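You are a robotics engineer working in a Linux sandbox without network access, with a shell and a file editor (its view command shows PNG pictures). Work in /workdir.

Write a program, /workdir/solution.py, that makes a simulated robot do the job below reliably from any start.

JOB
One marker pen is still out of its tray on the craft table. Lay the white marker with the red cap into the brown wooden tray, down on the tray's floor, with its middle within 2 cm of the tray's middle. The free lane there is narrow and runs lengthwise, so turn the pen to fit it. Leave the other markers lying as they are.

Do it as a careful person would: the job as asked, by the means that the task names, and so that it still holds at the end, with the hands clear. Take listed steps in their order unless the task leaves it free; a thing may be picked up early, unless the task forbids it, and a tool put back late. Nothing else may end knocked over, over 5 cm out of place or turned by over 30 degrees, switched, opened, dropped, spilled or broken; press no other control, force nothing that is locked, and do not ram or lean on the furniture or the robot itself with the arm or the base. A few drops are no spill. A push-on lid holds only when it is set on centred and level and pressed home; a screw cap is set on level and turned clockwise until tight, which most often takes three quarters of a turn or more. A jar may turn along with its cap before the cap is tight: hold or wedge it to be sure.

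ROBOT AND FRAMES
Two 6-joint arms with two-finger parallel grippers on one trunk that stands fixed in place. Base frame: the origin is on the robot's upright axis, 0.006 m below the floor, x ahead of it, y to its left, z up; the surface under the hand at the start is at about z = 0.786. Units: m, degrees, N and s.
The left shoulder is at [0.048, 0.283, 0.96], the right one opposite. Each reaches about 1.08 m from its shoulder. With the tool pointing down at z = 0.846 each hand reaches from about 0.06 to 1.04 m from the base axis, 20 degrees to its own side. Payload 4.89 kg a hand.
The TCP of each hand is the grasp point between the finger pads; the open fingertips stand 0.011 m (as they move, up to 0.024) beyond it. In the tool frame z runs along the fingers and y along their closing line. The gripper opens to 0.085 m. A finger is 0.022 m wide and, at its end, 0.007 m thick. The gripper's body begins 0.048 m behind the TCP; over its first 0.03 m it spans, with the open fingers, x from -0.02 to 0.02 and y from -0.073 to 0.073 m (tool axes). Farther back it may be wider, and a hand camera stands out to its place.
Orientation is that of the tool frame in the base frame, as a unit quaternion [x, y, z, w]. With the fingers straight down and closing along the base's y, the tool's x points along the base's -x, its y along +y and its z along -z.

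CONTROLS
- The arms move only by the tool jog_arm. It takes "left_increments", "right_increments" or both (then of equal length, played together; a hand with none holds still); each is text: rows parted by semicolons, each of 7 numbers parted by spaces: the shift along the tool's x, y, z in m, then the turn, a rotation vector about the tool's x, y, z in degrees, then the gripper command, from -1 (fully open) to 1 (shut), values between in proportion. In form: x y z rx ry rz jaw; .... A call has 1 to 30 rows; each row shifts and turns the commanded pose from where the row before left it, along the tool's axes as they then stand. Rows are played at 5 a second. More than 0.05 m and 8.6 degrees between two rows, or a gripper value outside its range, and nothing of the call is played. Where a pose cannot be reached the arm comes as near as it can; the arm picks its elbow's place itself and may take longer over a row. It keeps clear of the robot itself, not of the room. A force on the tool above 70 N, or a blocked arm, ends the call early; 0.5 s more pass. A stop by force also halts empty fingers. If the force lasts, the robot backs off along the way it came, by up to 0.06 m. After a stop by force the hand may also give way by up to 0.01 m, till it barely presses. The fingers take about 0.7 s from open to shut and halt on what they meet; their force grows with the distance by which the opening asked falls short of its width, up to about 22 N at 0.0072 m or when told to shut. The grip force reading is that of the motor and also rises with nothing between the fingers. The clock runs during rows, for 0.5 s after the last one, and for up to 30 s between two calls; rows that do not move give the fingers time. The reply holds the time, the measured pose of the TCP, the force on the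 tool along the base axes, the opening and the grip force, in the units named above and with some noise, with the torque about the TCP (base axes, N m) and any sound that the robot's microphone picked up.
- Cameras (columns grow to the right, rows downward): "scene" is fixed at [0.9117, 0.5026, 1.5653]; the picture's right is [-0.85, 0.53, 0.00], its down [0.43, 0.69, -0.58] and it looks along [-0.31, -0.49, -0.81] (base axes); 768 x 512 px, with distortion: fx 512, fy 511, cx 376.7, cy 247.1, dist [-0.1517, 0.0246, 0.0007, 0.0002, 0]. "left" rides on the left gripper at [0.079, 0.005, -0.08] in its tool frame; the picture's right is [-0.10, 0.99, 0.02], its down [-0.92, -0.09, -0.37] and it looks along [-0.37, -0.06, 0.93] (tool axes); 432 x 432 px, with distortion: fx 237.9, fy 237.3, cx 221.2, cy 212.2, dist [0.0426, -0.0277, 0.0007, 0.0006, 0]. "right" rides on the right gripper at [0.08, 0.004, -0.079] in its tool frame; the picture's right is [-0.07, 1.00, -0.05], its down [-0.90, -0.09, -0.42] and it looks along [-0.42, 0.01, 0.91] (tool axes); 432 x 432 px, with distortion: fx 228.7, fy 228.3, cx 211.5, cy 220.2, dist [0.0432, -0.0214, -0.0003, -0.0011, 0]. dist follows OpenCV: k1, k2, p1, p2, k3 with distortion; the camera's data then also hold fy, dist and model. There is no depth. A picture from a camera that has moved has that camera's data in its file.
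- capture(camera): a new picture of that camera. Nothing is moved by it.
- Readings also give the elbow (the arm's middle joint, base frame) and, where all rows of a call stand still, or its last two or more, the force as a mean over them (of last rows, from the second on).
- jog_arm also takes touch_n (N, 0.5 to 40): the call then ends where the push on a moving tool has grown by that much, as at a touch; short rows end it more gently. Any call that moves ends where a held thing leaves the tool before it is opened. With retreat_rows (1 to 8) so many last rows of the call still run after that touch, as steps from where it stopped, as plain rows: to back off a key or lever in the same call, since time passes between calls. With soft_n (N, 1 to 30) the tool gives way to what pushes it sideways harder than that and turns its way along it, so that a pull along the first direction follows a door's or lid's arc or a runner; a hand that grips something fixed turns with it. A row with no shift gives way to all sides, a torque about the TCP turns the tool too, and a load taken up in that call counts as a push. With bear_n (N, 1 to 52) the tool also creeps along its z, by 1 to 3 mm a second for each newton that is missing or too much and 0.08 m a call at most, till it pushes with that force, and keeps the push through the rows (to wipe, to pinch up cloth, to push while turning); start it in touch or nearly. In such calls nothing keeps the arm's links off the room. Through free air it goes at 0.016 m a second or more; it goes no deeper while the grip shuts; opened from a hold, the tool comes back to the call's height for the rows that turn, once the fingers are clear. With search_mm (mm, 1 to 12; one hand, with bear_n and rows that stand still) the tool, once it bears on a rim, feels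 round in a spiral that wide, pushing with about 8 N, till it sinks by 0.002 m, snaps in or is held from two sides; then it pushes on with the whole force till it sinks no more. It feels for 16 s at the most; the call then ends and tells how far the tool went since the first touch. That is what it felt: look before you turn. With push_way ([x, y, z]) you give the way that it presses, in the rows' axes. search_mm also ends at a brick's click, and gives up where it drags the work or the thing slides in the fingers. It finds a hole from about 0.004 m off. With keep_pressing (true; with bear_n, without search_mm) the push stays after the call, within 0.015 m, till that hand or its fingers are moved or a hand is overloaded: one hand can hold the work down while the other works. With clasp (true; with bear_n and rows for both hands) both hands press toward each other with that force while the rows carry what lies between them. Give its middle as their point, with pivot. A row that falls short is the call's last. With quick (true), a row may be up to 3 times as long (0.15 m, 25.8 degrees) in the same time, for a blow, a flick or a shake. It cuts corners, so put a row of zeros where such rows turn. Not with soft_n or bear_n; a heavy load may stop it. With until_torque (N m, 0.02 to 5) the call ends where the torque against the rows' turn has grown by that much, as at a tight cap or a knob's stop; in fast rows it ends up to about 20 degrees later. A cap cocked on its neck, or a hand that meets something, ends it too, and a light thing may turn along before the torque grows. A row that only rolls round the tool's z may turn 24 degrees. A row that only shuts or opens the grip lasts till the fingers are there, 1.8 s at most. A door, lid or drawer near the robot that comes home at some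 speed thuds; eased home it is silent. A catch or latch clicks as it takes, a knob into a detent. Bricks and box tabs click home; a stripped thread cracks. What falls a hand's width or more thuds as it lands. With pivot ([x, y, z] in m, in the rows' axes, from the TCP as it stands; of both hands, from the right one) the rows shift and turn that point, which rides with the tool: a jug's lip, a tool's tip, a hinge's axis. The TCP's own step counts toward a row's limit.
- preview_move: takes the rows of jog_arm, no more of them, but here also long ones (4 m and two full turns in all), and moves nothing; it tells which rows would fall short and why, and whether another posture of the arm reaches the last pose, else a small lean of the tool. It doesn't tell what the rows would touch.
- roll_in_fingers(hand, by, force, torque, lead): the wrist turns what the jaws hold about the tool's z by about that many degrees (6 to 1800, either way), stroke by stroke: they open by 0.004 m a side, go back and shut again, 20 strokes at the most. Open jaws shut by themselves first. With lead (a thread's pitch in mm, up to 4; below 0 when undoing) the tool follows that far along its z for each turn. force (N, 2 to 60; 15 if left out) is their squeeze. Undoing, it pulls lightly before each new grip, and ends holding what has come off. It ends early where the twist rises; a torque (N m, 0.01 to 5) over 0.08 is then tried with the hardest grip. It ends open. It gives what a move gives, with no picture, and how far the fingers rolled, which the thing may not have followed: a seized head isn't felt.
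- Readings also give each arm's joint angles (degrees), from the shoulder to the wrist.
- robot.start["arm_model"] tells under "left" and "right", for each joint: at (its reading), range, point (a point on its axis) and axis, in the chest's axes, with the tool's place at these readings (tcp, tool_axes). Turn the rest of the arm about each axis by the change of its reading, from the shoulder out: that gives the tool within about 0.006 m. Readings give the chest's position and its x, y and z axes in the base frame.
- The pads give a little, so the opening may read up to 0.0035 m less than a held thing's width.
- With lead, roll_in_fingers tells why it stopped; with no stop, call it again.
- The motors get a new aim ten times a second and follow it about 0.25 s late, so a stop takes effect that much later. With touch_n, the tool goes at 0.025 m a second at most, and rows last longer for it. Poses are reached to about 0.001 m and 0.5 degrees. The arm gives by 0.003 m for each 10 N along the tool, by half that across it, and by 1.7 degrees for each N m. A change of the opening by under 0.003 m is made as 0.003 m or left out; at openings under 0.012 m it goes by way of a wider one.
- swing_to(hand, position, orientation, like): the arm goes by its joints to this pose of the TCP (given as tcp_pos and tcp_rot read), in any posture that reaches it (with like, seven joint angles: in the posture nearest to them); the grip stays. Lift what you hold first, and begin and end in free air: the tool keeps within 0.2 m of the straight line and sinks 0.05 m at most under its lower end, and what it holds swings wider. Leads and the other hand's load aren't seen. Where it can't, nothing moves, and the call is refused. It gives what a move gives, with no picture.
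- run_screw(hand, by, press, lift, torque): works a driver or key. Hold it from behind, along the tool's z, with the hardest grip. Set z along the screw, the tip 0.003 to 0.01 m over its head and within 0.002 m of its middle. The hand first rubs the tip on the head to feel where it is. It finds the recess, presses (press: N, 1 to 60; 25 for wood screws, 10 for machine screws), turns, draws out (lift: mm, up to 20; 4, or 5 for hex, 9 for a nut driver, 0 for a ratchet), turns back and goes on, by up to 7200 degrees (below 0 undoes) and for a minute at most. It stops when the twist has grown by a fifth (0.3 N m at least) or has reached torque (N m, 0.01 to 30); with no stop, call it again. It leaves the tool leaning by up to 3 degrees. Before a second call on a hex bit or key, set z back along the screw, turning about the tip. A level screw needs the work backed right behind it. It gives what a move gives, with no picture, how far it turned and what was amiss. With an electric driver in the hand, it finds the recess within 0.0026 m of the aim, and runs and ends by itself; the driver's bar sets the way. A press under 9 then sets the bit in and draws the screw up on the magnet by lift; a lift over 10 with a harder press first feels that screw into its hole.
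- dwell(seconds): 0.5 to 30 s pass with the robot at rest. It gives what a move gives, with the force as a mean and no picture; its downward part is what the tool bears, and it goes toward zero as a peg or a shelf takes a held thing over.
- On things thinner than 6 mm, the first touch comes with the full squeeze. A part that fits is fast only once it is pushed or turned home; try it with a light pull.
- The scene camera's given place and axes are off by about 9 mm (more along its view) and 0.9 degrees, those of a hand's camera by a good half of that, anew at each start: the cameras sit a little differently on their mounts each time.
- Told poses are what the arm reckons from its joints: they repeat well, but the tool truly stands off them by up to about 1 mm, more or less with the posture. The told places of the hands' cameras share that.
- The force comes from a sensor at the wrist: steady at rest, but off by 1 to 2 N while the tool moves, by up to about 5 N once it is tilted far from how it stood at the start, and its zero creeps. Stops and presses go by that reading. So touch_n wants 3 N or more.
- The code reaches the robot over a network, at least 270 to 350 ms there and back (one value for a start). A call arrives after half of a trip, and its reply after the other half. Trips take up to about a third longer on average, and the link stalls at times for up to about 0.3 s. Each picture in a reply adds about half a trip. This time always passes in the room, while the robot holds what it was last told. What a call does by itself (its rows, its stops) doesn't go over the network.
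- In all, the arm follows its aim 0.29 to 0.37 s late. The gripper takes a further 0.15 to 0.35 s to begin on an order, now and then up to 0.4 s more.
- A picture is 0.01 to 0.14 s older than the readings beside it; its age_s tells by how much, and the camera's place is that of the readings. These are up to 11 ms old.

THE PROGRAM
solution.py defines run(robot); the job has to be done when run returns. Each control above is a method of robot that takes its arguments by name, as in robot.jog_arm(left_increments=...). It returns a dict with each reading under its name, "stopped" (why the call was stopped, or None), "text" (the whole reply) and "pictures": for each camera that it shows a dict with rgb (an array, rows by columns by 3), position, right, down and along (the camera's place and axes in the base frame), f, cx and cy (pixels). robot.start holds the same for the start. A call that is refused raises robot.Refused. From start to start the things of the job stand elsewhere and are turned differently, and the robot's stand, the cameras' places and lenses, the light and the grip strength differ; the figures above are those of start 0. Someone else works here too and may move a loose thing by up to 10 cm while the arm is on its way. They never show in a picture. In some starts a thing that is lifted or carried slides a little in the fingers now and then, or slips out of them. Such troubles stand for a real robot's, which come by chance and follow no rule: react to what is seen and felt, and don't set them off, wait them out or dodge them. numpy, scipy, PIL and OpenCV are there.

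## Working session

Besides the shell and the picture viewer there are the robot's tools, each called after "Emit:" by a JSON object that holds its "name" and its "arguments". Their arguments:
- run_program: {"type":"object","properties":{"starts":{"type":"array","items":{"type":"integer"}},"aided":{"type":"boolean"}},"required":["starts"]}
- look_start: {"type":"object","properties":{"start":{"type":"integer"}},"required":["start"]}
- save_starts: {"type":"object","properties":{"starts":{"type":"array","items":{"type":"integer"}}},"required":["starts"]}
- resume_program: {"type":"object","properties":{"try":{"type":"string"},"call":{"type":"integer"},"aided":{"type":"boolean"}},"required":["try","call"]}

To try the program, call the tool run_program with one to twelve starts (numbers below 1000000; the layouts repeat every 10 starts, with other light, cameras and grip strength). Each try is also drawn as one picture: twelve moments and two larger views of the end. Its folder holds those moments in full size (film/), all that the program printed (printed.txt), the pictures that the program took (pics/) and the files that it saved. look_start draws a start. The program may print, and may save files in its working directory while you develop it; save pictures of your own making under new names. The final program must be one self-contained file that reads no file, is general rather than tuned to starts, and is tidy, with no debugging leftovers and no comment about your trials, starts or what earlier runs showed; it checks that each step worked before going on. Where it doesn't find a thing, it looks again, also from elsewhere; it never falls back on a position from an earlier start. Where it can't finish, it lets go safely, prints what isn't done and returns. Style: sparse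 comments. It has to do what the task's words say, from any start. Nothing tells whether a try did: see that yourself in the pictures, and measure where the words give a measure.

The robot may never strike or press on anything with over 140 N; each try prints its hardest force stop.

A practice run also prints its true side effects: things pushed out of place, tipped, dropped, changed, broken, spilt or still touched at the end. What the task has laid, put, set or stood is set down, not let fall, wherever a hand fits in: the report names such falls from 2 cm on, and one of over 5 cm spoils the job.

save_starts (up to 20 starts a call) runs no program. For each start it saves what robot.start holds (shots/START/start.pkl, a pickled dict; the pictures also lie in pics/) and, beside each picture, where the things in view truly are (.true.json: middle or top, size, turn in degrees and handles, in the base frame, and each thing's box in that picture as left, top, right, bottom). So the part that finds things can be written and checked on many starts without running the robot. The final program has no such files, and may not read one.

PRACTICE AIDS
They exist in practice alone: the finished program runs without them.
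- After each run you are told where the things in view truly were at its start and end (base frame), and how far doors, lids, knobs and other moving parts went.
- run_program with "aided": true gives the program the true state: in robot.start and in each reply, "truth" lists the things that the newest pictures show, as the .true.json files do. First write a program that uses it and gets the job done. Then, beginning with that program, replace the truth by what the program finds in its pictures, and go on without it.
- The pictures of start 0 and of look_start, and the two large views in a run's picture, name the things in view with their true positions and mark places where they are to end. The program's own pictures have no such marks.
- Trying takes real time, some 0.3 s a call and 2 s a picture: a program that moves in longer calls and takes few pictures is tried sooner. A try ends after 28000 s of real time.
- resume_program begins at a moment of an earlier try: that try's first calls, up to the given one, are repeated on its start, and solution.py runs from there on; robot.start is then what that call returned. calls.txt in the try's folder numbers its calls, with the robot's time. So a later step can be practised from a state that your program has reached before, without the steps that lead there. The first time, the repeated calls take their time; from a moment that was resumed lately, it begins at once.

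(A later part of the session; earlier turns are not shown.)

Emit:
{"name": "run_program", "arguments": {"starts": [7310,7421,7532,7643,7754,7865,7976,8087,8198,8209]}}

```text
start 7310: the program ran to its end; ended at 51 s after 28 calls; force stops 0; side effects: none; picture: runs/016_start7310/film.png
truly, at the start (base frame, m): marker pen middle [0.706, -0.162, 0.793], turned 110.0 degrees; game piece tray inside top [0.901, 0.155, 0.79], turned 115.0 degrees; marker pen middle [0.887, 0.186, 0.797], turned 25.0 degrees; marker pen middle [0.915, 0.126, 0.797], turned 25.0 degrees; label maker print button middle [0.744, -0.378, 0.825], slid to -0.0 (shut 0.0, open 0.003); label maker m key middle [0.766, -0.39, 0.825], slid to -0.0 (shut 0.0, open 0.003); label maker n key middle [0.777, -0.376, 0.825], slid to -0.0 (shut 0.0, open 0.003); label maker b key middle [0.789, -0.362, 0.825], slid to -0.0 (shut 0.0, open 0.003); label maker clear button middle [0.795, -0.316, 0.825], slid to -0.0 (shut 0.0, open 0.003); label maker l key middle [0.765, -0.424, 0.825], slid to -0.0 (shut 0.0, open 0.003); label maker k key middle [0.777, -0.41, 0.825], slid to -0.0 (shut 0.0, open 0.003); label maker v key middle [0.8, -0.348, 0.825], slid to -0.0 (shut 0.0, open 0.003); label maker j key middle [0.788, -0.396, 0.825], slid to -0.0 (shut 0.0, open 0.003); label maker h key middle [0.799, -0.382, 0.825], slid to -0.0 (shut 0.0, open 0.003); label maker c key middle [0.811, -0.334, 0.825], slid to -0.0 (shut 0.0, open 0.003); label maker g key middle [0.811, -0.368, 0.825], slid to -0.0 (shut 0.0, open 0.003)
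truly, at the end (base frame, m): marker pen middle [0.903, 0.155, 0.797], turned 25.0 degrees; game piece tray inside top [0.901, 0.155, 0.79], turned 115.0 degrees; marker pen middle [0.887, 0.186, 0.797], turned 25.0 degrees; marker pen middle [0.915, 0.126, 0.797], turned 25.0 degrees; game piece tray middle [0.901, 0.155, 0.796], turned 115.0 degrees; gift card middle [0.411, -0.533, 0.786], turned -131.0 degrees; gift card middle [0.31, -0.657, 0.786], turned -126.0 degrees; rubber stamp middle [0.485, -0.696, 0.822], turned -129.0 degrees; rubber stamp middle [0.535, -0.634, 0.822], turned -129.0 degrees; knitting mill yarn guide middle [0.652, -0.719, 0.968], slid to 0.0 (shut 0.0, open 0.014); paint dauber middle [0.901, -0.102, 0.828], turned 30.0 degrees; ink pad middle [0.4, -0.769, 0.793], turned -129.0 degrees; dish of pink paint middle [1.069, -0.029, 0.798], turned 102.0 degrees; yarn ball middle [0.618, -0.547, 0.821], turned -14.0 degrees; ticket in a laminating pouch middle [1.152, 0.089, 0.786], turned 141.0 degrees; badge blank with its print middle [1.247, 0.181, 0.788], turned 80.0 degrees
truly, parts that move: label maker print button slides from 0 (shut) to 3 (open) mm: -0 at the start, -0 to -0 on the way, -0 at the end; label maker m key slides from 0 (shut) to 3 (open) mm: -0 at the start, -0 to -0 on the way, -0 at the end; label maker n key slides from 0 (shut) to 3 (open) mm: -0 at the start, -0 to -0 on the way, -0 at the end; label maker b key slides from 0 (shut) to 3 (open) mm: -0 at the start, -0 to -0 on the way, -0 at the end; label maker clear button slides from 0 (shut) to 3 (open) mm: -0 at the start, -0 to -0 on the way, -0 at the end; label maker l key slides from 0 (shut) to 3 (open) mm: -0 at the start, -0 to -0 on the way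, -0 at the end; label maker k key slides from 0 (shut) to 3 (open) mm: -0 at the start, -0 to -0 on the way, -0 at the end; label maker v key slides from 0 (shut) to 3 (open) mm: -0 at the start, -0 to -0 on the way, -0 at the end
Done: the red marker lies in the tray's free lane.

start 7421: the program ran to its end; ended at 50 s after 28 calls; force stops 0; side effects: none; picture: runs/016_start7421/film.png
truly, at the start (base frame, m): marker pen middle [0.312, -0.092, 0.78], turned 148.0 degrees; game piece tray inside top [0.355, 0.065, 0.777], turned 98.0 degrees; marker pen middle [0.35, 0.098, 0.784], turned 8.0 degrees; marker pen middle [0.359, 0.032, 0.784], turned 8.0 degrees; badge press ram middle [0.741, 0.492, 0.898], slid to -0.0 (shut 0.0, open 0.064); badge press lever middle [0.853, 0.497, 1.08], turned to -0.0 degrees (shut 0.0, open 80.0); laminator inlet roller middle [0.777, 0.213, 0.812], slid to -0.0 (shut 0.0, open 0.003); label maker u key middle [0.591, -0.396, 0.812], slid to -0.0 (shut 0.0, open 0.003); label maker i key middle [0.601, -0.411, 0.812], slid to -0.0 (shut 0.0, open 0.003); label maker y key middle [0.581, -0.381, 0.812], slid to -0.0 (shut 0.0, open 0.003); laminator middle [0.804, 0.215, 0.816], turned -87.0 degrees; label maker o key middle [0.611, -0.426, 0.812], slid to -0.0 (shut 0.0, open 0.003); label tape cartridge middle [0.699, -0.36, 0.795], turned -57.0 degrees; label maker t key middle [0.572, -0.366, 0.812], slid to -0.0 (shut 0.0, open 0.003); label maker p key middle [0.62, -0.441, 0.812], slid to -0.0 (shut 0.0, open 0.003); label maker r key middle [0.562, -0.351, 0.812], slid to -0.0 (shut 0.0, open 0.003)
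truly, at the end (base frame, m): marker pen middle [0.359, 0.065, 0.784], turned -172.0 degrees; game piece tray inside top [0.355, 0.065, 0.777], turned 98.0 degrees; marker pen middle [0.35, 0.098, 0.784], turned 8.0 degrees; marker pen middle [0.359, 0.032, 0.784], turned 8.0 degrees; game piece tray middle [0.355, 0.065, 0.783], turned 98.0 degrees; dish of pink paint middle [0.537, -0.018, 0.786], turned 93.0 degrees; ticket in a laminating pouch middle [0.523, 0.186, 0.774], turned -174.0 degrees; coaster with a transfer middle [0.497, 0.581, 0.775], turned -85.0 degrees; paint dauber middle [0.525, -0.141, 0.816], turned 37.0 degrees; badge blank with its print middle [0.537, 0.483, 0.776], turned 174.0 degrees; badge blank with its print middle [0.547, 0.324, 0.776], turned 115.0 degrees; badge blank with its print middle [0.559, 0.41, 0.776], turned 145.0 degrees; badge press ram middle [0.741, 0.492, 0.898], slid to -0.0 (shut 0.0, open 0.064)
truly, parts that move: badge press ram slides from 0 (shut) to 64 (open) mm: -0 at the start, -0 to -0 on the way, -0 at the end; badge press lever turns from 0 (shut) to 80 (open) degrees: -0 at the start, -0 to -0 on the way, -0 at the end; laminator inlet roller slides from 0 (shut) to 3 (open) mm: -0 at the start, -0 to -0 on the way, -0 at the end; label maker u key slides from 0 (shut) to 3 (open) mm: -0 at the start, -0 to -0 on the way, -0 at the end; label maker i key slides from 0 (shut) to 3 (open) mm: -0 at the start, -0 to -0 on the way, -0 at the end; label maker y key slides from 0 (shut) to 3 (open) mm: -0 at the start, -0 to -0 on the way, -0 at the end; label maker o key slides from 0 (shut) to 3 (open) mm: -0 at the start, -0 to -0 on the way, -0 at the end; label maker t key slides from 0 (shut) to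 3 (open) mm: -0 at the start, -0 to -0 on the way, -0 at the end
Done: the red marker lies in the tray's free lane.

start 7532: the program ran to its end; ended at 53 s after 27 calls; force stops 0; side effects: none; picture: runs/016_start7532/film.png
truly, at the start (base frame, m): marker pen middle [0.767, -0.666, 0.796], turned 156.0 degrees; game piece tray inside top [0.736, -0.375, 0.793], turned -149.0 degrees; marker pen middle [0.708, -0.392, 0.8], turned 121.0 degrees; marker pen middle [0.764, -0.358, 0.8], turned 121.0 degrees; plywood door sign middle [0.659, 0.191, 0.795], turned -84.0 degrees; badge blank with its print middle [0.879, -0.074, 0.792], turned 123.0 degrees; badge blank with its print middle [0.888, 0.005, 0.792], turned 152.0 degrees; badge blank with its print middle [0.876, 0.075, 0.792], turned 177.0 degrees; coaster with a transfer middle [0.823, 0.169, 0.791], turned -81.0 degrees; ticket in a laminating pouch middle [0.877, -0.204, 0.79], turned -176.0 degrees; game piece tray middle [0.736, -0.375, 0.799], turned -149.0 degrees
truly, at the end (base frame, m): marker pen middle [0.739, -0.378, 0.8], turned 121.0 degrees; game piece tray inside top [0.736, -0.375, 0.793], turned -149.0 degrees; marker pen middle [0.708, -0.392, 0.8], turned 121.0 degrees; marker pen middle [0.765, -0.358, 0.8], turned 121.0 degrees; game piece tray middle [0.736, -0.375, 0.799], turned -149.0 degrees; dish of pink paint middle [0.891, -0.35, 0.802], turned 138.0 degrees; paint dauber middle [0.892, -0.485, 0.832], turned 90.0 degrees; ticket in a laminating pouch middle [0.877, -0.204, 0.79], turned -176.0 degrees; badge blank with its print middle [0.879, -0.074, 0.792], turned 123.0 degrees; label maker power switch middle [0.902, -0.709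, 0.831], slid to 0.0 (shut 0.0, open 0.014); label maker q key middle [0.867, -0.741, 0.828], slid to -0.0 (shut 0.0, open 0.003); label maker w key middle [0.881, -0.753, 0.828], slid to -0.0 (shut 0.0, open 0.003)
truly, parts that move: label maker power switch slides from 0 (shut) to 14 (open) mm: 0 at the start, 0 to 0 on the way, 0 at the end; label maker q key slides from 0 (shut) to 3 (open) mm: -0 at the start, -0 to -0 on the way, -0 at the end; label maker w key slides from 0 (shut) to 3 (open) mm: -0 at the start, -0 to -0 on the way, -0 at the end; label maker a key slides from 0 (shut) to 3 (open) mm: -0 at the start, -0 to -0 on the way, -0 at the end; label maker e key slides from 0 (shut) to 3 (open) mm: -0 at the start, -0 to -0 on the way, -0 at the end; label maker s key slides from 0 (shut) to 3 (open) mm: -0 at the start, -0 to -0 on the way, -0 at the end; label maker z key slides from 0 (shut) to 3 (open) mm: -0 at the start, -0 to -0 on the way, -0 at the end; label maker r key slides from 0 (shut) to 3 (open) mm: -0 at the start, -0 to -0 on the way, -0 at the end
Done: the red marker lies in the tray's free lane.

start 7643: the program ran to its end; ended at 57 s after 35 calls; force stops 0; side effects: none; picture: runs/016_start7643/film.png
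truly, at the start (base frame, m): marker pen middle [0.365, -0.153, 0.784], turned 140.0 degrees; game piece tray inside top [0.469, 0.16, 0.781], turned 134.0 degrees; marker pen middle [0.446, 0.184, 0.788], turned 44.0 degrees; marker pen middle [0.492, 0.136, 0.788], turned 44.0 degrees; label maker power switch middle [0.69, -0.38, 0.819], slid to 0.0 (shut 0.0, open 0.014); label maker q key middle [0.644, -0.369, 0.816], slid to -0.0 (shut 0.0, open 0.003); label maker w key middle [0.642, -0.386, 0.816], slid to -0.0 (shut 0.0, open 0.003); label maker e key middle [0.64, -0.404, 0.816], slid to -0.0 (shut 0.0, open 0.003); label maker a key middle [0.623, -0.375, 0.816], slid to -0.0 (shut 0.0, open 0.003); label maker s key middle [0.621, -0.393, 0.816], slid to -0.0 (shut 0.0, open 0.003); label maker r key middle [0.638, -0.422, 0.816], slid to -0.0 (shut 0.0, open 0.003); label maker d key middle [0.619, -0.411, 0.816], slid to -0.0 (shut 0.0, open 0.003); label maker z key middle [0.601, -0.382, 0.816], slid to -0.0 (shut 0.0, open 0.003); label maker t key middle [0.636, -0.44, 0.816], slid to -0.0 (shut 0.0, open 0.003); label maker x key middle [0.599, -0.4, 0.816], slid to -0.0 (shut 0.0, open 0.003); label maker f key middle [0.617, -0.429, 0.816], slid to -0.0 (shut 0.0, open 0.003)
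truly, at the end (base frame, m): marker pen middle [0.472, 0.163, 0.788], turned -136.0 degrees; game piece tray inside top [0.469, 0.16, 0.781], turned 134.0 degrees; marker pen middle [0.446, 0.184, 0.788], turned 44.0 degrees; marker pen middle [0.492, 0.136, 0.788], turned 44.0 degrees; game piece tray middle [0.469, 0.16, 0.787], turned 134.0 degrees; ticket in a laminating pouch middle [0.656, 0.122, 0.777], turned 174.0 degrees; badge blank with its print middle [0.687, 0.26, 0.779], turned 114.0 degrees; dish of pink paint middle [0.59, -0.06, 0.789], turned 138.0 degrees; label maker print button middle [0.564, -0.491, 0.816], slid to -0.0 (shut 0.0, open 0.003); yarn ball middle [0.549, -0.701, 0.812], turned 19.0 degrees; label maker m key middle [0.589, -0.489, 0.816], slid to -0.0 (shut 0.0, open 0.003); label maker l key middle [0.607, -0.518, 0.816], slid to -0.0 (shut 0.0, open 0.003); label maker n key middle [0.591, -0.471, 0.816], slid to -0.0 (shut 0.0, open 0.003); label maker k key middle [0.609, -0.5, 0.816], slid to -0.0 (shut 0.0, open 0.003); label maker b key middle [0.593, -0.453, 0.816], slid to -0.0 (shut 0.0, open 0.003); gift card middle [0.367, -0.802, 0.777], turned -99.0 degrees
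truly, parts that move: label maker power switch slides from 0 (shut) to 14 (open) mm: 0 at the start, 0 to 0 on the way, 0 at the end; label maker q key slides from 0 (shut) to 3 (open) mm: -0 at the start, -0 to -0 on the way, -0 at the end; label maker w key slides from 0 (shut) to 3 (open) mm: -0 at the start, -0 to -0 on the way, -0 at the end; label maker e key slides from 0 (shut) to 3 (open) mm: -0 at the start, -0 to -0 on the way, -0 at the end; label maker a key slides from 0 (shut) to 3 (open) mm: -0 at the start, -0 to -0 on the way, -0 at the end; label maker s key slides from 0 (shut) to 3 (open) mm: -0 at the start, -0 to -0 on the way, -0 at the end; label maker r key slides from 0 (shut) to 3 (open) mm: -0 at the start, -0 to -0 on the way, -0 at the end; label maker d key slides from 0 (shut) to 3 (open) mm: -0 at the start, -0 to -0 on the way, -0 at the end
Setback: the marker is no longer where it was measured.
Done: the red marker lies in the tray's free lane.

start 7754: the program ran to its end; ended at 60 s after 36 calls; force stops 0; side effects: none; picture: runs/016_start7754/film.png
truly, at the start (base frame, m): marker pen middle [0.38, -0.146, 0.796], turned 144.0 degrees; game piece tray inside top [0.358, 0.158, 0.793], turned 33.0 degrees; marker pen middle [0.385, 0.176, 0.8], turned -57.0 degrees; marker pen middle [0.33, 0.14, 0.8], turned -57.0 degrees; ticket in a laminating pouch middle [0.537, 0.16, 0.79], turned 180.0 degrees; photo printer print button middle [0.806, -0.211, 0.878], slid to -0.0 (shut 0.0, open 0.003); paint dauber middle [0.546, -0.179, 0.832], turned 70.0 degrees; photo printer power switch middle [0.806, -0.094, 0.881], slid to 0.0 (shut 0.0, open 0.014); badge blank with its print middle [0.548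, 0.292, 0.792], turned 121.0 degrees; label maker power switch middle [0.626, -0.336, 0.831], slid to 0.0 (shut 0.0, open 0.014); label maker q key middle [0.579, -0.33, 0.828], slid to -0.0 (shut 0.0, open 0.003); label maker a key middle [0.558, -0.339, 0.828], slid to -0.0 (shut 0.0, open 0.003); label maker w key middle [0.579, -0.348, 0.828], slid to -0.0 (shut 0.0, open 0.003); game piece tray middle [0.358, 0.158, 0.799], turned 33.0 degrees; label maker s key middle [0.558, -0.357, 0.828], slid to -0.0 (shut 0.0, open 0.003); label maker e key middle [0.578, -0.366, 0.828], slid to -0.0 (shut 0.0, open 0.003)
truly, at the end (base frame, m): marker pen middle [0.358, 0.154, 0.8], turned 123.0 degrees; game piece tray inside top [0.358, 0.158, 0.793], turned 33.0 degrees; marker pen middle [0.385, 0.176, 0.8], turned -57.0 degrees; marker pen middle [0.33, 0.14, 0.8], turned -57.0 degrees; game piece tray middle [0.358, 0.158, 0.799], turned 33.0 degrees; ticket in a laminating pouch middle [0.537, 0.16, 0.79], turned 180.0 degrees; yarn ball middle [0.52, -0.67, 0.825], turned 25.0 degrees; label maker print button middle [0.512, -0.46, 0.828], slid to -0.0 (shut 0.0, open 0.003); label maker m key middle [0.536, -0.455, 0.828], slid to -0.0 (shut 0.0, open 0.003); label maker l key middle [0.557, -0.483, 0.828], slid to -0.0 (shut 0.0, open 0.003); badge blank with its print middle [0.548, 0.292, 0.792], turned 121.0 degrees; label maker n key middle [0.536, -0.437, 0.828], slid to -0.0 (shut 0.0, open 0.003); label maker k key middle [0.557, -0.465, 0.828], slid to -0.0 (shut 0.0, open 0.003); label maker p key middle [0.578, -0.492, 0.828], slid to -0.0 (shut 0.0, open 0.003); label maker j key middle [0.557, -0.447, 0.828], slid to -0.0 (shut 0.0, open 0.003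); label maker b key middle [0.536, -0.419, 0.828], slid to -0.0 (shut 0.0, open 0.003)
truly, parts that move: photo printer print button slides from 0 (shut) to 3 (open) mm: -0 at the start, -0 to -0 on the way, -0 at the end; photo printer power switch slides from 0 (shut) to 14 (open) mm: 0 at the start, 0 to 0 on the way, 0 at the end; label maker power switch slides from 0 (shut) to 14 (open) mm: 0 at the start, 0 to 0 on the way, 0 at the end; label maker q key slides from 0 (shut) to 3 (open) mm: -0 at the start, -0 to -0 on the way, -0 at the end; label maker a key slides from 0 (shut) to 3 (open) mm: -0 at the start, -0 to -0 on the way, -0 at the end; label maker w key slides from 0 (shut) to 3 (open) mm: -0 at the start, -0 to -0 on the way, -0 at the end; label maker s key slides from 0 (shut) to 3 (open) mm: -0 at the start, -0 to -0 on the way, -0 at the end; label maker e key slides from 0 (shut) to 3 (open) mm: -0 at the start, -0 to -0 on the way, -0 at the end
Setback: the marker is no longer where it was measured.
Done: the red marker lies in the tray's free lane.

start 7865: the program ran to its end; ended at 78 s after 43 calls; force stops 0; side effects: none; picture: runs/016_start7865/film.png
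truly, at the start (base frame, m): marker pen middle [0.345, -0.216, 0.794], turned 142.0 degrees; game piece tray inside top [0.41, 0.236, 0.791], turned -81.0 degrees; marker pen middle [0.415, 0.203, 0.798], turned -171.0 degrees; marker pen middle [0.404, 0.268, 0.798], turned -171.0 degrees; paint dauber middle [0.581, -0.218, 0.83], turned 85.0 degrees; dish of pink paint middle [0.6, -0.109, 0.8], turned 85.0 degrees; badge blank with its print middle [0.637, 0.211, 0.79], turned 108.0 degrees; badge blank with its print middle [0.646, 0.286, 0.79], turned 144.0 degrees; label maker q key middle [0.623, -0.421, 0.826], slid to -0.0 (shut 0.0, open 0.003); label maker a key middle [0.602, -0.429, 0.826], slid to -0.0 (shut 0.0, open 0.003); photo printer power switch middle [0.868, -0.204, 0.879], slid to 0.0 (shut 0.0, open 0.014); label maker power switch middle [0.67, -0.431, 0.829], slid to 0.0 (shut 0.0, open 0.014); game piece tray middle [0.41, 0.236, 0.797], turned -81.0 degrees; label maker w key middle [0.622, -0.439, 0.826], slid to -0.0 (shut 0.0, open 0.003); label maker z key middle [0.58, -0.436, 0.826], slid to -0.0 (shut 0.0, open 0.003); photo printer print button middle [0.859, -0.32, 0.876], slid to -0.0 (shut 0.0, open 0.003)
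truly, at the end (base frame, m): marker pen middle [0.413, 0.236, 0.798], turned -171.0 degrees; game piece tray inside top [0.41, 0.236, 0.791], turned -81.0 degrees; marker pen middle [0.415, 0.203, 0.798], turned -171.0 degrees; marker pen middle [0.404, 0.268, 0.798], turned -171.0 degrees; game piece tray middle [0.41, 0.236, 0.797], turned -81.0 degrees; plywood door sign middle [0.451, 0.456, 0.793], turned -128.0 degrees; badge blank with its print middle [0.637, 0.211, 0.79], turned 108.0 degrees; ticket in a laminating pouch middle [0.482, 0.687, 0.788], turned -95.0 degrees; badge blank with its print middle [0.646, 0.286, 0.79], turned 144.0 degrees; ticket in a laminating pouch middle [0.604, 0.062, 0.788], turned -174.0 degrees; badge blank with its print middle [0.665, 0.356, 0.79], turned 165.0 degrees; coaster with a transfer middle [0.624, 0.46, 0.789], turned -92.0 degrees; coaster with a transfer middle [0.633, 0.565, 0.789], turned -98.0 degrees; coaster with a transfer middle [0.641, 0.67, 0.789], turned -94.0 degrees
truly, parts that move: label maker q key slides from 0 (shut) to 3 (open) mm: -0 at the start, -0 to -0 on the way, -0 at the end; label maker a key slides from 0 (shut) to 3 (open) mm: -0 at the start, -0 to -0 on the way, -0 at the end; photo printer power switch slides from 0 (shut) to 14 (open) mm: 0 at the start, 0 to 0 on the way, 0 at the end; label maker power switch slides from 0 (shut) to 14 (open) mm: 0 at the start, 0 to 0 on the way, 0 at the end; label maker w key slides from 0 (shut) to 3 (open) mm: -0 at the start, -0 to -0 on the way, -0 at the end; label maker z key slides from 0 (shut) to 3 (open) mm: -0 at the start, -0 to -0 on the way, -0 at the end; photo printer print button slides from 0 (shut) to 3 (open) mm: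 -0 at the start, -0 to -0 on the way, -0 at the end; label maker print button slides from 0 (shut) to 3 (open) mm: -0 at the start, -0 to -0 on the way, -0 at the end
Setback: the marker is no longer where it was measured.
Done: the red marker lies in the tray's free lane.

start 7976: the program ran to its end; ended at 62 s after 34 calls; force stops 0; side effects: none; picture: runs/016_start7976/film.png
truly, at the start (base frame, m): marker pen middle [0.398, -0.261, 0.795], turned 141.0 degrees; game piece tray inside top [0.339, -0.076, 0.792], turned 131.0 degrees; marker pen middle [0.317, -0.05, 0.799], turned 41.0 degrees; marker pen middle [0.36, -0.1, 0.799], turned 41.0 degrees; yarn ball middle [0.496, -0.558, 0.823], turned 75.0 degrees; paint dauber middle [0.493, -0.103, 0.831], turned 120.0 degrees; label maker print button middle [0.496, -0.409, 0.827], slid to -0.0 (shut 0.0, open 0.003); label maker l key middle [0.538, -0.435, 0.827], slid to -0.0 (shut 0.0, open 0.003); label maker m key middle [0.52, -0.406, 0.827], slid to -0.0 (shut 0.0, open 0.003); label maker p key middle [0.558, -0.447, 0.827], slid to -0.0 (shut 0.0, open 0.003); label maker k key middle [0.54, -0.417, 0.827], slid to -0.0 (shut 0.0, open 0.003); photo printer power switch middle [0.789, -0.038, 0.88], slid to 0.0 (shut 0.0, open 0.014); label maker o key middle [0.56, -0.429, 0.827], slid to -0.0 (shut 0.0, open 0.003); label maker n key middle [0.522, -0.388, 0.827], slid to -0.0 (shut 0.0, open 0.003); label maker j key middle [0.542, -0.4, 0.827], slid to -0.0 (shut 0.0, open 0.003); label maker i key middle [0.562, -0.411, 0.827], slid to -0.0 (shut 0.0, open 0.003)
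truly, at the end (base frame, m): marker pen middle [0.34, -0.074, 0.799], turned -139.0 degrees; game piece tray inside top [0.339, -0.075, 0.792], turned 131.0 degrees; marker pen middle [0.317, -0.05, 0.799], turned 41.0 degrees; marker pen middle [0.36, -0.1, 0.799], turned 41.0 degrees; game piece tray middle [0.339, -0.075, 0.798], turned 131.0 degrees; paint dauber middle [0.493, -0.103, 0.831], turned 120.0 degrees; plywood door sign middle [0.337, 0.647, 0.794], turned -90.0 degrees; dish of pink paint middle [0.51, 0.078, 0.801], turned 72.0 degrees; label maker z key middle [0.532, -0.299, 0.827], slid to -0.0 (shut 0.0, open 0.003); label maker clear button middle [0.504, -0.329, 0.827], slid to -0.0 (shut 0.0, open 0.003); label maker a key middle [0.553, -0.292, 0.827], slid to -0.0 (shut 0.0, open 0.003); label maker x key middle [0.53, -0.317, 0.827], slid to -0.0 (shut 0.0, open 0.003); label maker q key middle [0.575, -0.285, 0.827], slid to -0.0 (shut 0.0, open 0.003); label maker s key middle [0.551, -0.31, 0.827], slid to -0.0 (shut 0.0, open 0.003); label maker c key middle [0.528, -0.335, 0.827], slid to -0.0 (shut 0.0, open 0.003); ticket in a laminating pouch middle [0.338, 0.822, 0.789], turned -90.0 degrees
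truly, parts that move: label maker print button slides from 0 (shut) to 3 (open) mm: -0 at the start, -0 to -0 on the way, -0 at the end; label maker l key slides from 0 (shut) to 3 (open) mm: -0 at the start, -0 to -0 on the way, -0 at the end; label maker m key slides from 0 (shut) to 3 (open) mm: -0 at the start, -0 to -0 on the way, -0 at the end; label maker p key slides from 0 (shut) to 3 (open) mm: -0 at the start, -0 to -0 on the way, -0 at the end; label maker k key slides from 0 (shut) to 3 (open) mm: -0 at the start, -0 to -0 on the way, -0 at the end; photo printer power switch slides from 0 (shut) to 14 (open) mm: 0 at the start, 0 to 0 on the way, 0 at the end; label maker o key slides from 0 (shut) to 3 (open) mm: -0 at the start, -0 to -0 on the way, -0 at the end; label maker n key slides from 0 (shut) to 3 (open) mm: -0 at the start, -0 to -0 on the way, -0 at the end
Setback: the marker is no longer where it was measured.
Done: the red marker lies in the tray's free lane.

start 8087: the program ran to its end; ended at 52 s after 27 calls; force stops 0; side effects: none; picture: runs/016_start8087/film.png
truly, at the start (base frame, m): marker pen middle [0.381, -0.309, 0.797], turned 145.0 degrees; game piece tray inside top [0.358, 0.016, 0.794], turned 101.0 degrees; marker pen middle [0.352, 0.049, 0.801], turned 11.0 degrees; marker pen middle [0.365, -0.016, 0.801], turned 11.0 degrees; label maker l key middle [0.539, -0.428, 0.828], slid to -0.0 (shut 0.0, open 0.003); label maker print button middle [0.492, -0.409, 0.828], slid to -0.0 (shut 0.0, open 0.003); label maker p key middle [0.56, -0.436, 0.828], slid to -0.0 (shut 0.0, open 0.003); label maker m key middle [0.516, -0.403, 0.828], slid to -0.0 (shut 0.0, open 0.003); label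 maker k key middle [0.538, -0.41, 0.828], slid to -0.0 (shut 0.0, open 0.003); label maker o key middle [0.559, -0.418, 0.828], slid to -0.0 (shut 0.0, open 0.003); label maker j key middle [0.536, -0.392, 0.828], slid to -0.0 (shut 0.0, open 0.003); label maker n key middle [0.515, -0.385, 0.828], slid to -0.0 (shut 0.0, open 0.003); label maker i key middle [0.558, -0.4, 0.828], slid to -0.0 (shut 0.0, open 0.003); label maker h key middle [0.535, -0.374, 0.828], slid to -0.0 (shut 0.0, open 0.003); label maker b key middle [0.514, -0.367, 0.828], slid to -0.0 (shut 0.0, open 0.003); label maker u key middle [0.557, -0.382, 0.828], slid to -0.0 (shut 0.0, open 0.003)
truly, at the end (base frame, m): marker pen middle [0.362, 0.017, 0.801], turned -168.0 degrees; game piece tray inside top [0.358, 0.016, 0.794], turned 101.0 degrees; marker pen middle [0.352, 0.049, 0.801], turned 11.0 degrees; marker pen middle [0.365, -0.016, 0.801], turned 11.0 degrees; game piece tray middle [0.358, 0.016, 0.8], turned 101.0 degrees; paint dauber middle [0.524, -0.118, 0.832], turned 56.0 degrees; dish of pink paint middle [0.549, 0.097, 0.802], turned 73.0 degrees; ticket in a laminating pouch middle [0.486, 0.223, 0.79], turned 165.0 degrees; badge blank with its print middle [0.559, 0.52, 0.792], turned 170.0 degrees; badge blank with its print middle [0.558, 0.449, 0.792], turned 144.0 degrees; label maker z key middle [0.509, -0.295, 0.828], slid to -0.0 (shut 0.0, open 0.003); label maker a key middle [0.529, -0.285, 0.828], slid to -0.0 (shut 0.0, open 0.003); label maker q key middle [0.55, -0.274, 0.828], slid to -0.0 (shut 0.0, open 0.003); badge blank with its print middle [0.56, 0.363, 0.792], turned 112.0 degrees; label maker s key middle [0.531, -0.302, 0.828], slid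 to -0.0 (shut 0.0, open 0.003); label maker x key middle [0.51, -0.313, 0.828], slid to -0.0 (shut 0.0, open 0.003)
truly, parts that move: label maker l key slides from 0 (shut) to 3 (open) mm: -0 at the start, -0 to -0 on the way, -0 at the end; label maker print button slides from 0 (shut) to 3 (open) mm: -0 at the start, -0 to -0 on the way, -0 at the end; label maker p key slides from 0 (shut) to 3 (open) mm: -0 at the start, -0 to -0 on the way, -0 at the end; label maker m key slides from 0 (shut) to 3 (open) mm: -0 at the start, -0 to -0 on the way, -0 at the end; label maker k key slides from 0 (shut) to 3 (open) mm: -0 at the start, -0 to -0 on the way, -0 at the end; label maker o key slides from 0 (shut) to 3 (open) mm: -0 at the start, -0 to -0 on the way, -0 at the end; label maker j key slides from 0 (shut) to 3 (open) mm: -0 at the start, -0 to -0 on the way, -0 at the end; label maker n key slides from 0 (shut) to 3 (open) mm: -0 at the start, -0 to -0 on the way, -0 at the end
Done: the red marker lies in the tray's free lane.

start 8198: the program ran to its end; ended at 49 s after 28 calls; force stops 0; side effects: none; picture: runs/016_start8198/film.png
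truly, at the start (base frame, m): marker pen middle [0.567, -0.178, 0.781], turned 156.0 degrees; game piece tray inside top [0.586, 0.178, 0.778], turned -177.0 degrees; marker pen middle [0.553, 0.176, 0.785], turned 93.0 degrees; marker pen middle [0.618, 0.18, 0.785], turned 93.0 degrees; game piece tray middle [0.586, 0.178, 0.784], turned -177.0 degrees; paint dauber middle [0.696, -0.083, 0.816], turned 147.0 degrees; ticket in a laminating pouch middle [0.706, 0.243, 0.774], turned -174.0 degrees; label maker clear button middle [0.743, -0.296, 0.812], slid to -0.0 (shut 0.0, open 0.003); label maker z key middle [0.763, -0.261, 0.812], slid to -0.0 (shut 0.0, open 0.003); label maker x key middle [0.765, -0.279, 0.812], slid to -0.0 (shut 0.0, open 0.003); label maker a key middle [0.783, -0.25, 0.812], slid to -0.0 (shut 0.0, open 0.003); label maker c key middle [0.767, -0.297, 0.812], slid to -0.0 (shut 0.0, open 0.003); label maker s key middle [0.785, -0.268, 0.812], slid to -0.0 (shut 0.0, open 0.003); label maker v key middle [0.769, -0.315, 0.812], slid to -0.0 (shut 0.0, open 0.003); label maker q key middle [0.803, -0.239, 0.812], slid to -0.0 (shut 0.0, open 0.003); label maker d key middle [0.787, -0.286, 0.812], slid to -0.0 (shut 0.0, open 0.003)
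truly, at the end (base frame, m): marker pen middle [0.586, 0.175, 0.785], turned 93.0 degrees; game piece tray inside top [0.586, 0.178, 0.778], turned -177.0 degrees; marker pen middle [0.553, 0.176, 0.785], turned 93.0 degrees; marker pen middle [0.618, 0.18, 0.785], turned 93.0 degrees; game piece tray middle [0.586, 0.178, 0.784], turned -177.0 degrees; ticket in a laminating pouch middle [0.706, 0.243, 0.774], turned -174.0 degrees; dish of pink paint middle [0.731, 0.003, 0.786], turned 146.0 degrees; badge blank with its print middle [0.712, 0.381, 0.776], turned 118.0 degrees; paint dauber middle [0.696, -0.083, 0.816], turned 147.0 degrees; badge blank with its print middle [0.685, 0.461, 0.776], turned 147.0 degrees; laminator mode dial middle [0.975, 0.177, 0.867], turned to 0.0 degrees (shut 0.0, open 120.0); laminator inlet roller middle [0.941, 0.279, 0.812], slid to -0.0 (shut 0.0, open 0.003); gift card middle [0.627, -0.722, 0.774], turned -86.0 degrees; laminator middle [0.968, 0.282, 0.816], turned -84.0 degrees; badge blank with its print middle [0.685, 0.535, 0.776], turned -179.0 degrees
truly, parts that move: label maker clear button slides from 0 (shut) to 3 (open) mm: -0 at the start, -0 to -0 on the way, -0 at the end; label maker z key slides from 0 (shut) to 3 (open) mm: -0 at the start, -0 to -0 on the way, -0 at the end; label maker x key slides from 0 (shut) to 3 (open) mm: -0 at the start, -0 to -0 on the way, -0 at the end; label maker a key slides from 0 (shut) to 3 (open) mm: -0 at the start, -0 to -0 on the way, -0 at the end; label maker c key slides from 0 (shut) to 3 (open) mm: -0 at the start, -0 to -0 on the way, -0 at the end; label maker s key slides from 0 (shut) to 3 (open) mm: -0 at the start, -0 to -0 on the way, -0 at the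 end; label maker v key slides from 0 (shut) to 3 (open) mm: -0 at the start, -0 to -0 on the way, -0 at the end; label maker q key slides from 0 (shut) to 3 (open) mm: -0 at the start, -0 to -0 on the way, -0 at the end
Done: the red marker lies in the tray's free lane.

start 8209: the program ran to its end; ended at 57 s after 30 calls; force stops 0; side effects: none; picture: runs/016_start8209/film.png
truly, at the start (base frame, m): marker pen middle [0.331, -0.181, 0.789], turned 138.0 degrees; game piece tray inside top [0.46, 0.205, 0.786], turned 176.0 degrees; marker pen middle [0.427, 0.207, 0.793], turned 86.0 degrees; marker pen middle [0.493, 0.203, 0.793], turned 86.0 degrees; badge blank with its print middle [0.637, 0.232, 0.784], turned 112.0 degrees; badge blank with its print middle [0.648, 0.309, 0.784], turned 145.0 degrees; game piece tray middle [0.46, 0.205, 0.792], turned 176.0 degrees; ticket in a laminating pouch middle [0.616, 0.092, 0.782], turned 177.0 degrees; badge blank with its print middle [0.647, 0.381, 0.784], turned 168.0 degrees; paint dauber middle [0.586, -0.197, 0.824], turned 87.0 degrees; badge press ram middle [0.846, 0.37, 0.906], slid to -0.0 (shut 0.0, open 0.064); dish of pink paint middle [0.554, -0.051, 0.794], turned 145.0 degrees; coaster with a transfer middle [0.612, 0.483, 0.784], turned -90.0 degrees; laminator inlet roller middle [0.854, 0.089, 0.82], slid to -0.0 (shut 0.0, open 0.003); label maker a key middle [0.612, -0.407, 0.82], slid to -0.0 (shut 0.0, open 0.003); label maker q key middle [0.634, -0.399, 0.82], slid to -0.0 (shut 0.0, open 0.003)
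truly, at the end (base frame, m): marker pen middle [0.462, 0.204, 0.793], turned 87.0 degrees; game piece tray inside top [0.46, 0.205, 0.786], turned 176.0 degrees; marker pen middle [0.427, 0.207, 0.793], turned 86.0 degrees; marker pen middle [0.493, 0.203, 0.793], turned 86.0 degrees; game piece tray middle [0.46, 0.205, 0.792], turned 176.0 degrees; badge blank with its print middle [0.637, 0.232, 0.784], turned 112.0 degrees; plywood door sign middle [0.437, 0.529, 0.788], turned -121.0 degrees; ticket in a laminating pouch middle [0.616, 0.092, 0.782], turned 177.0 degrees; badge blank with its print middle [0.648, 0.309, 0.784], turned 145.0 degrees; ticket in a laminating pouch middle [0.464, 0.706, 0.782], turned -93.0 degrees; badge blank with its print middle [0.647, 0.381, 0.784], turned 168.0 degrees; dish of pink paint middle [0.554, -0.051, 0.794], turned 145.0 degrees; coaster with a transfer middle [0.612, 0.483, 0.784], turned -90.0 degrees; badge press ram middle [0.846, 0.37, 0.906], slid to -0.0 (shut 0.0, open 0.064)
truly, parts that move: badge press ram slides from 0 (shut) to 64 (open) mm: -0 at the start, -0 to -0 on the way, -0 at the end; laminator inlet roller slides from 0 (shut) to 3 (open) mm: -0 at the start, -0 to -0 on the way, -0 at the end; label maker a key slides from 0 (shut) to 3 (open) mm: -0 at the start, -0 to -0 on the way, -0 at the end; label maker q key slides from 0 (shut) to 3 (open) mm: -0 at the start, -0 to -0 on the way, -0 at the end; label maker z key slides from 0 (shut) to 3 (open) mm: -0 at the start, -0 to -0 on the way, -0 at the end; label maker w key slides from 0 (shut) to 3 (open) mm: -0 at the start, -0 to -0 on the way, -0 at the end; label maker s key slides from 0 (shut) to 3 (open) mm: -0 at the start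, -0 to -0 on the way, -0 at the end; label maker x key slides from 0 (shut) to 3 (open) mm: -0 at the start, -0 to -0 on the way, -0 at the end
Done: the red marker lies in the tray's free lane.
```

```bash
cd /workdir && cat > /tmp/sheet.py <<'E'
import sys, glob
from PIL import Image, ImageDraw
fs=[f for f in sorted(glob.glob(sys.argv[1]+'/pics/*.png')) if 'scene' not in f and '/000_' not in f]
W=Image.new('RGB',(6*270,((len(fs)+5)//6)*270))
for i,f in enumerate(fs):
    im=Image.open(f).convert('RGB').resize((270,270)); ImageDraw.Draw(im).text((4,4),f.split('/')[-1],fill=(0,255,0)); W.paste(im,((i%6)*270,(i//6)*270))
W.save(sys.argv[2])
E
python3 /tmp/sheet.py runs/015_start10 /tmp/sheet10.png
```

```text
(no output)
```

View /tmp/sheet10.png

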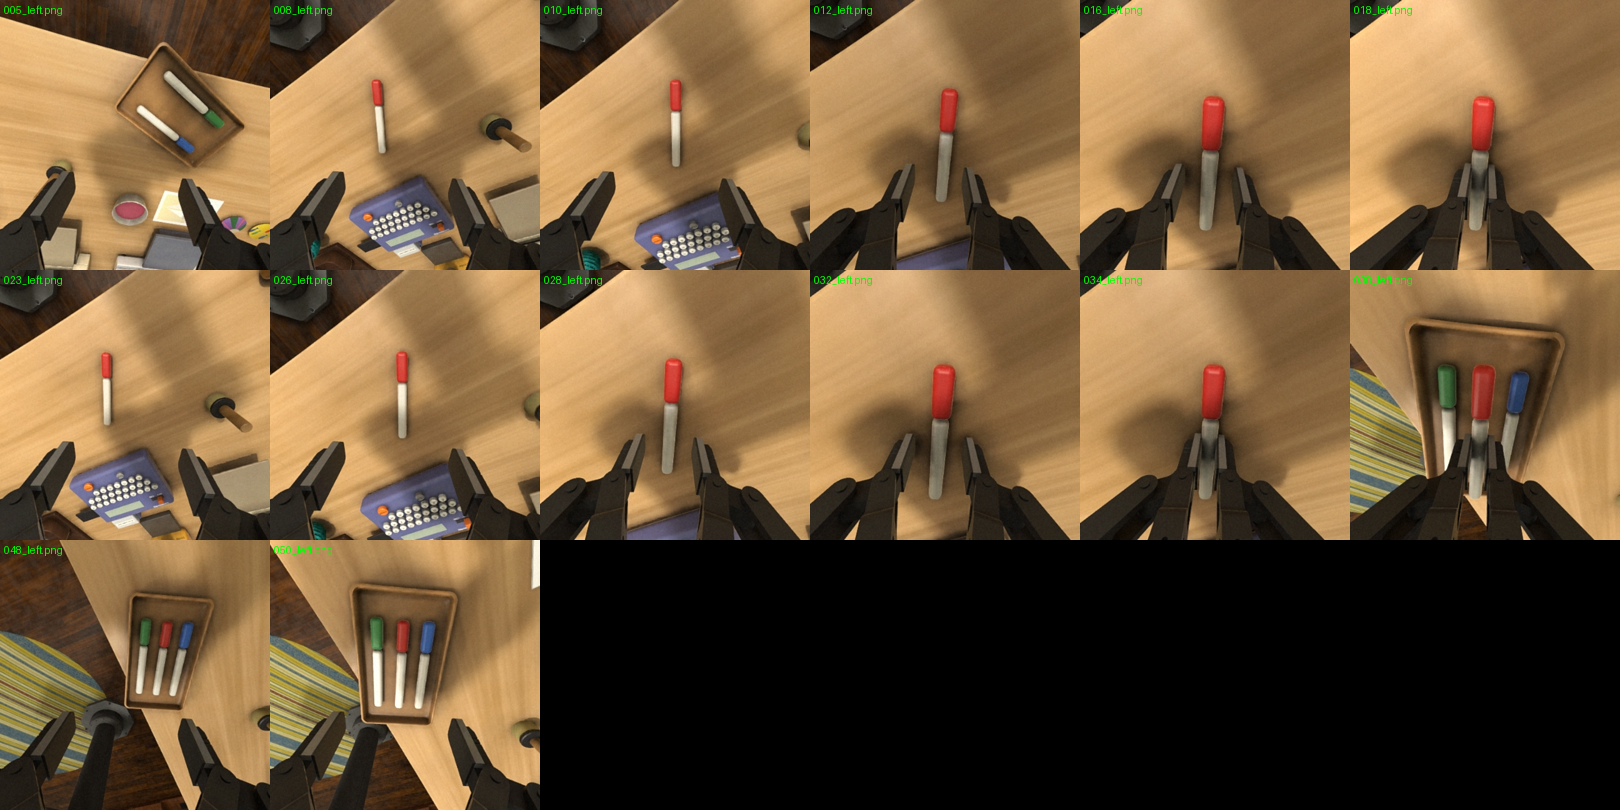

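```bash
cd /workdir && python3 - <<'E'
import glob
from PIL import Image, ImageDraw
S=[7643,7754,7865,7976]
W=Image.new('RGB',(8*215,4*215))
for r,s in enumerate(S):
    fs=[f for f in sorted(glob.glob(f'runs/016_start{s}/pics/*.png')) if 'scene' not in f and '/000_' not in f]
    for i,f in enumerate(fs[1:8]+fs[-1:]):
        im=Image.open(f).convert('RGB').resize((215,215)); ImageDraw.Draw(im).text((4,4),f'{s} '+f.split('/')[-1],fill=(0,255,0)); W.paste(im,(i*215,r*215))
W.save('/tmp/sheet4.png')
E
cmp solution.py final_v1.py && cmp solution.py runs/016_start8209/solution.py && echo same
```

```text
same
```

View /tmp/sheet4.png

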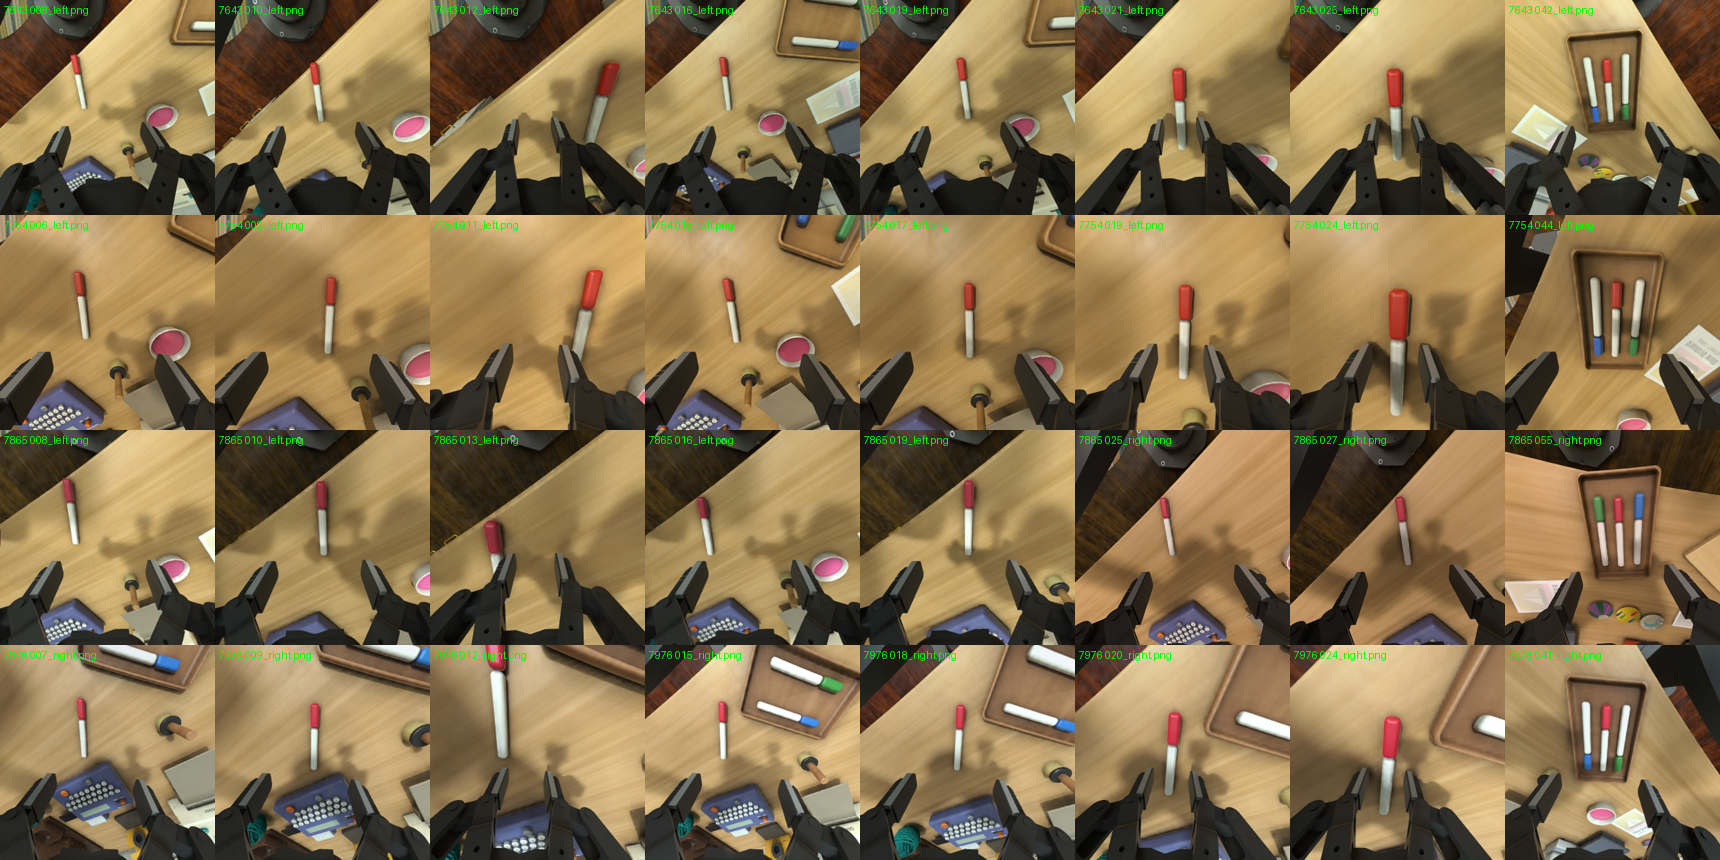

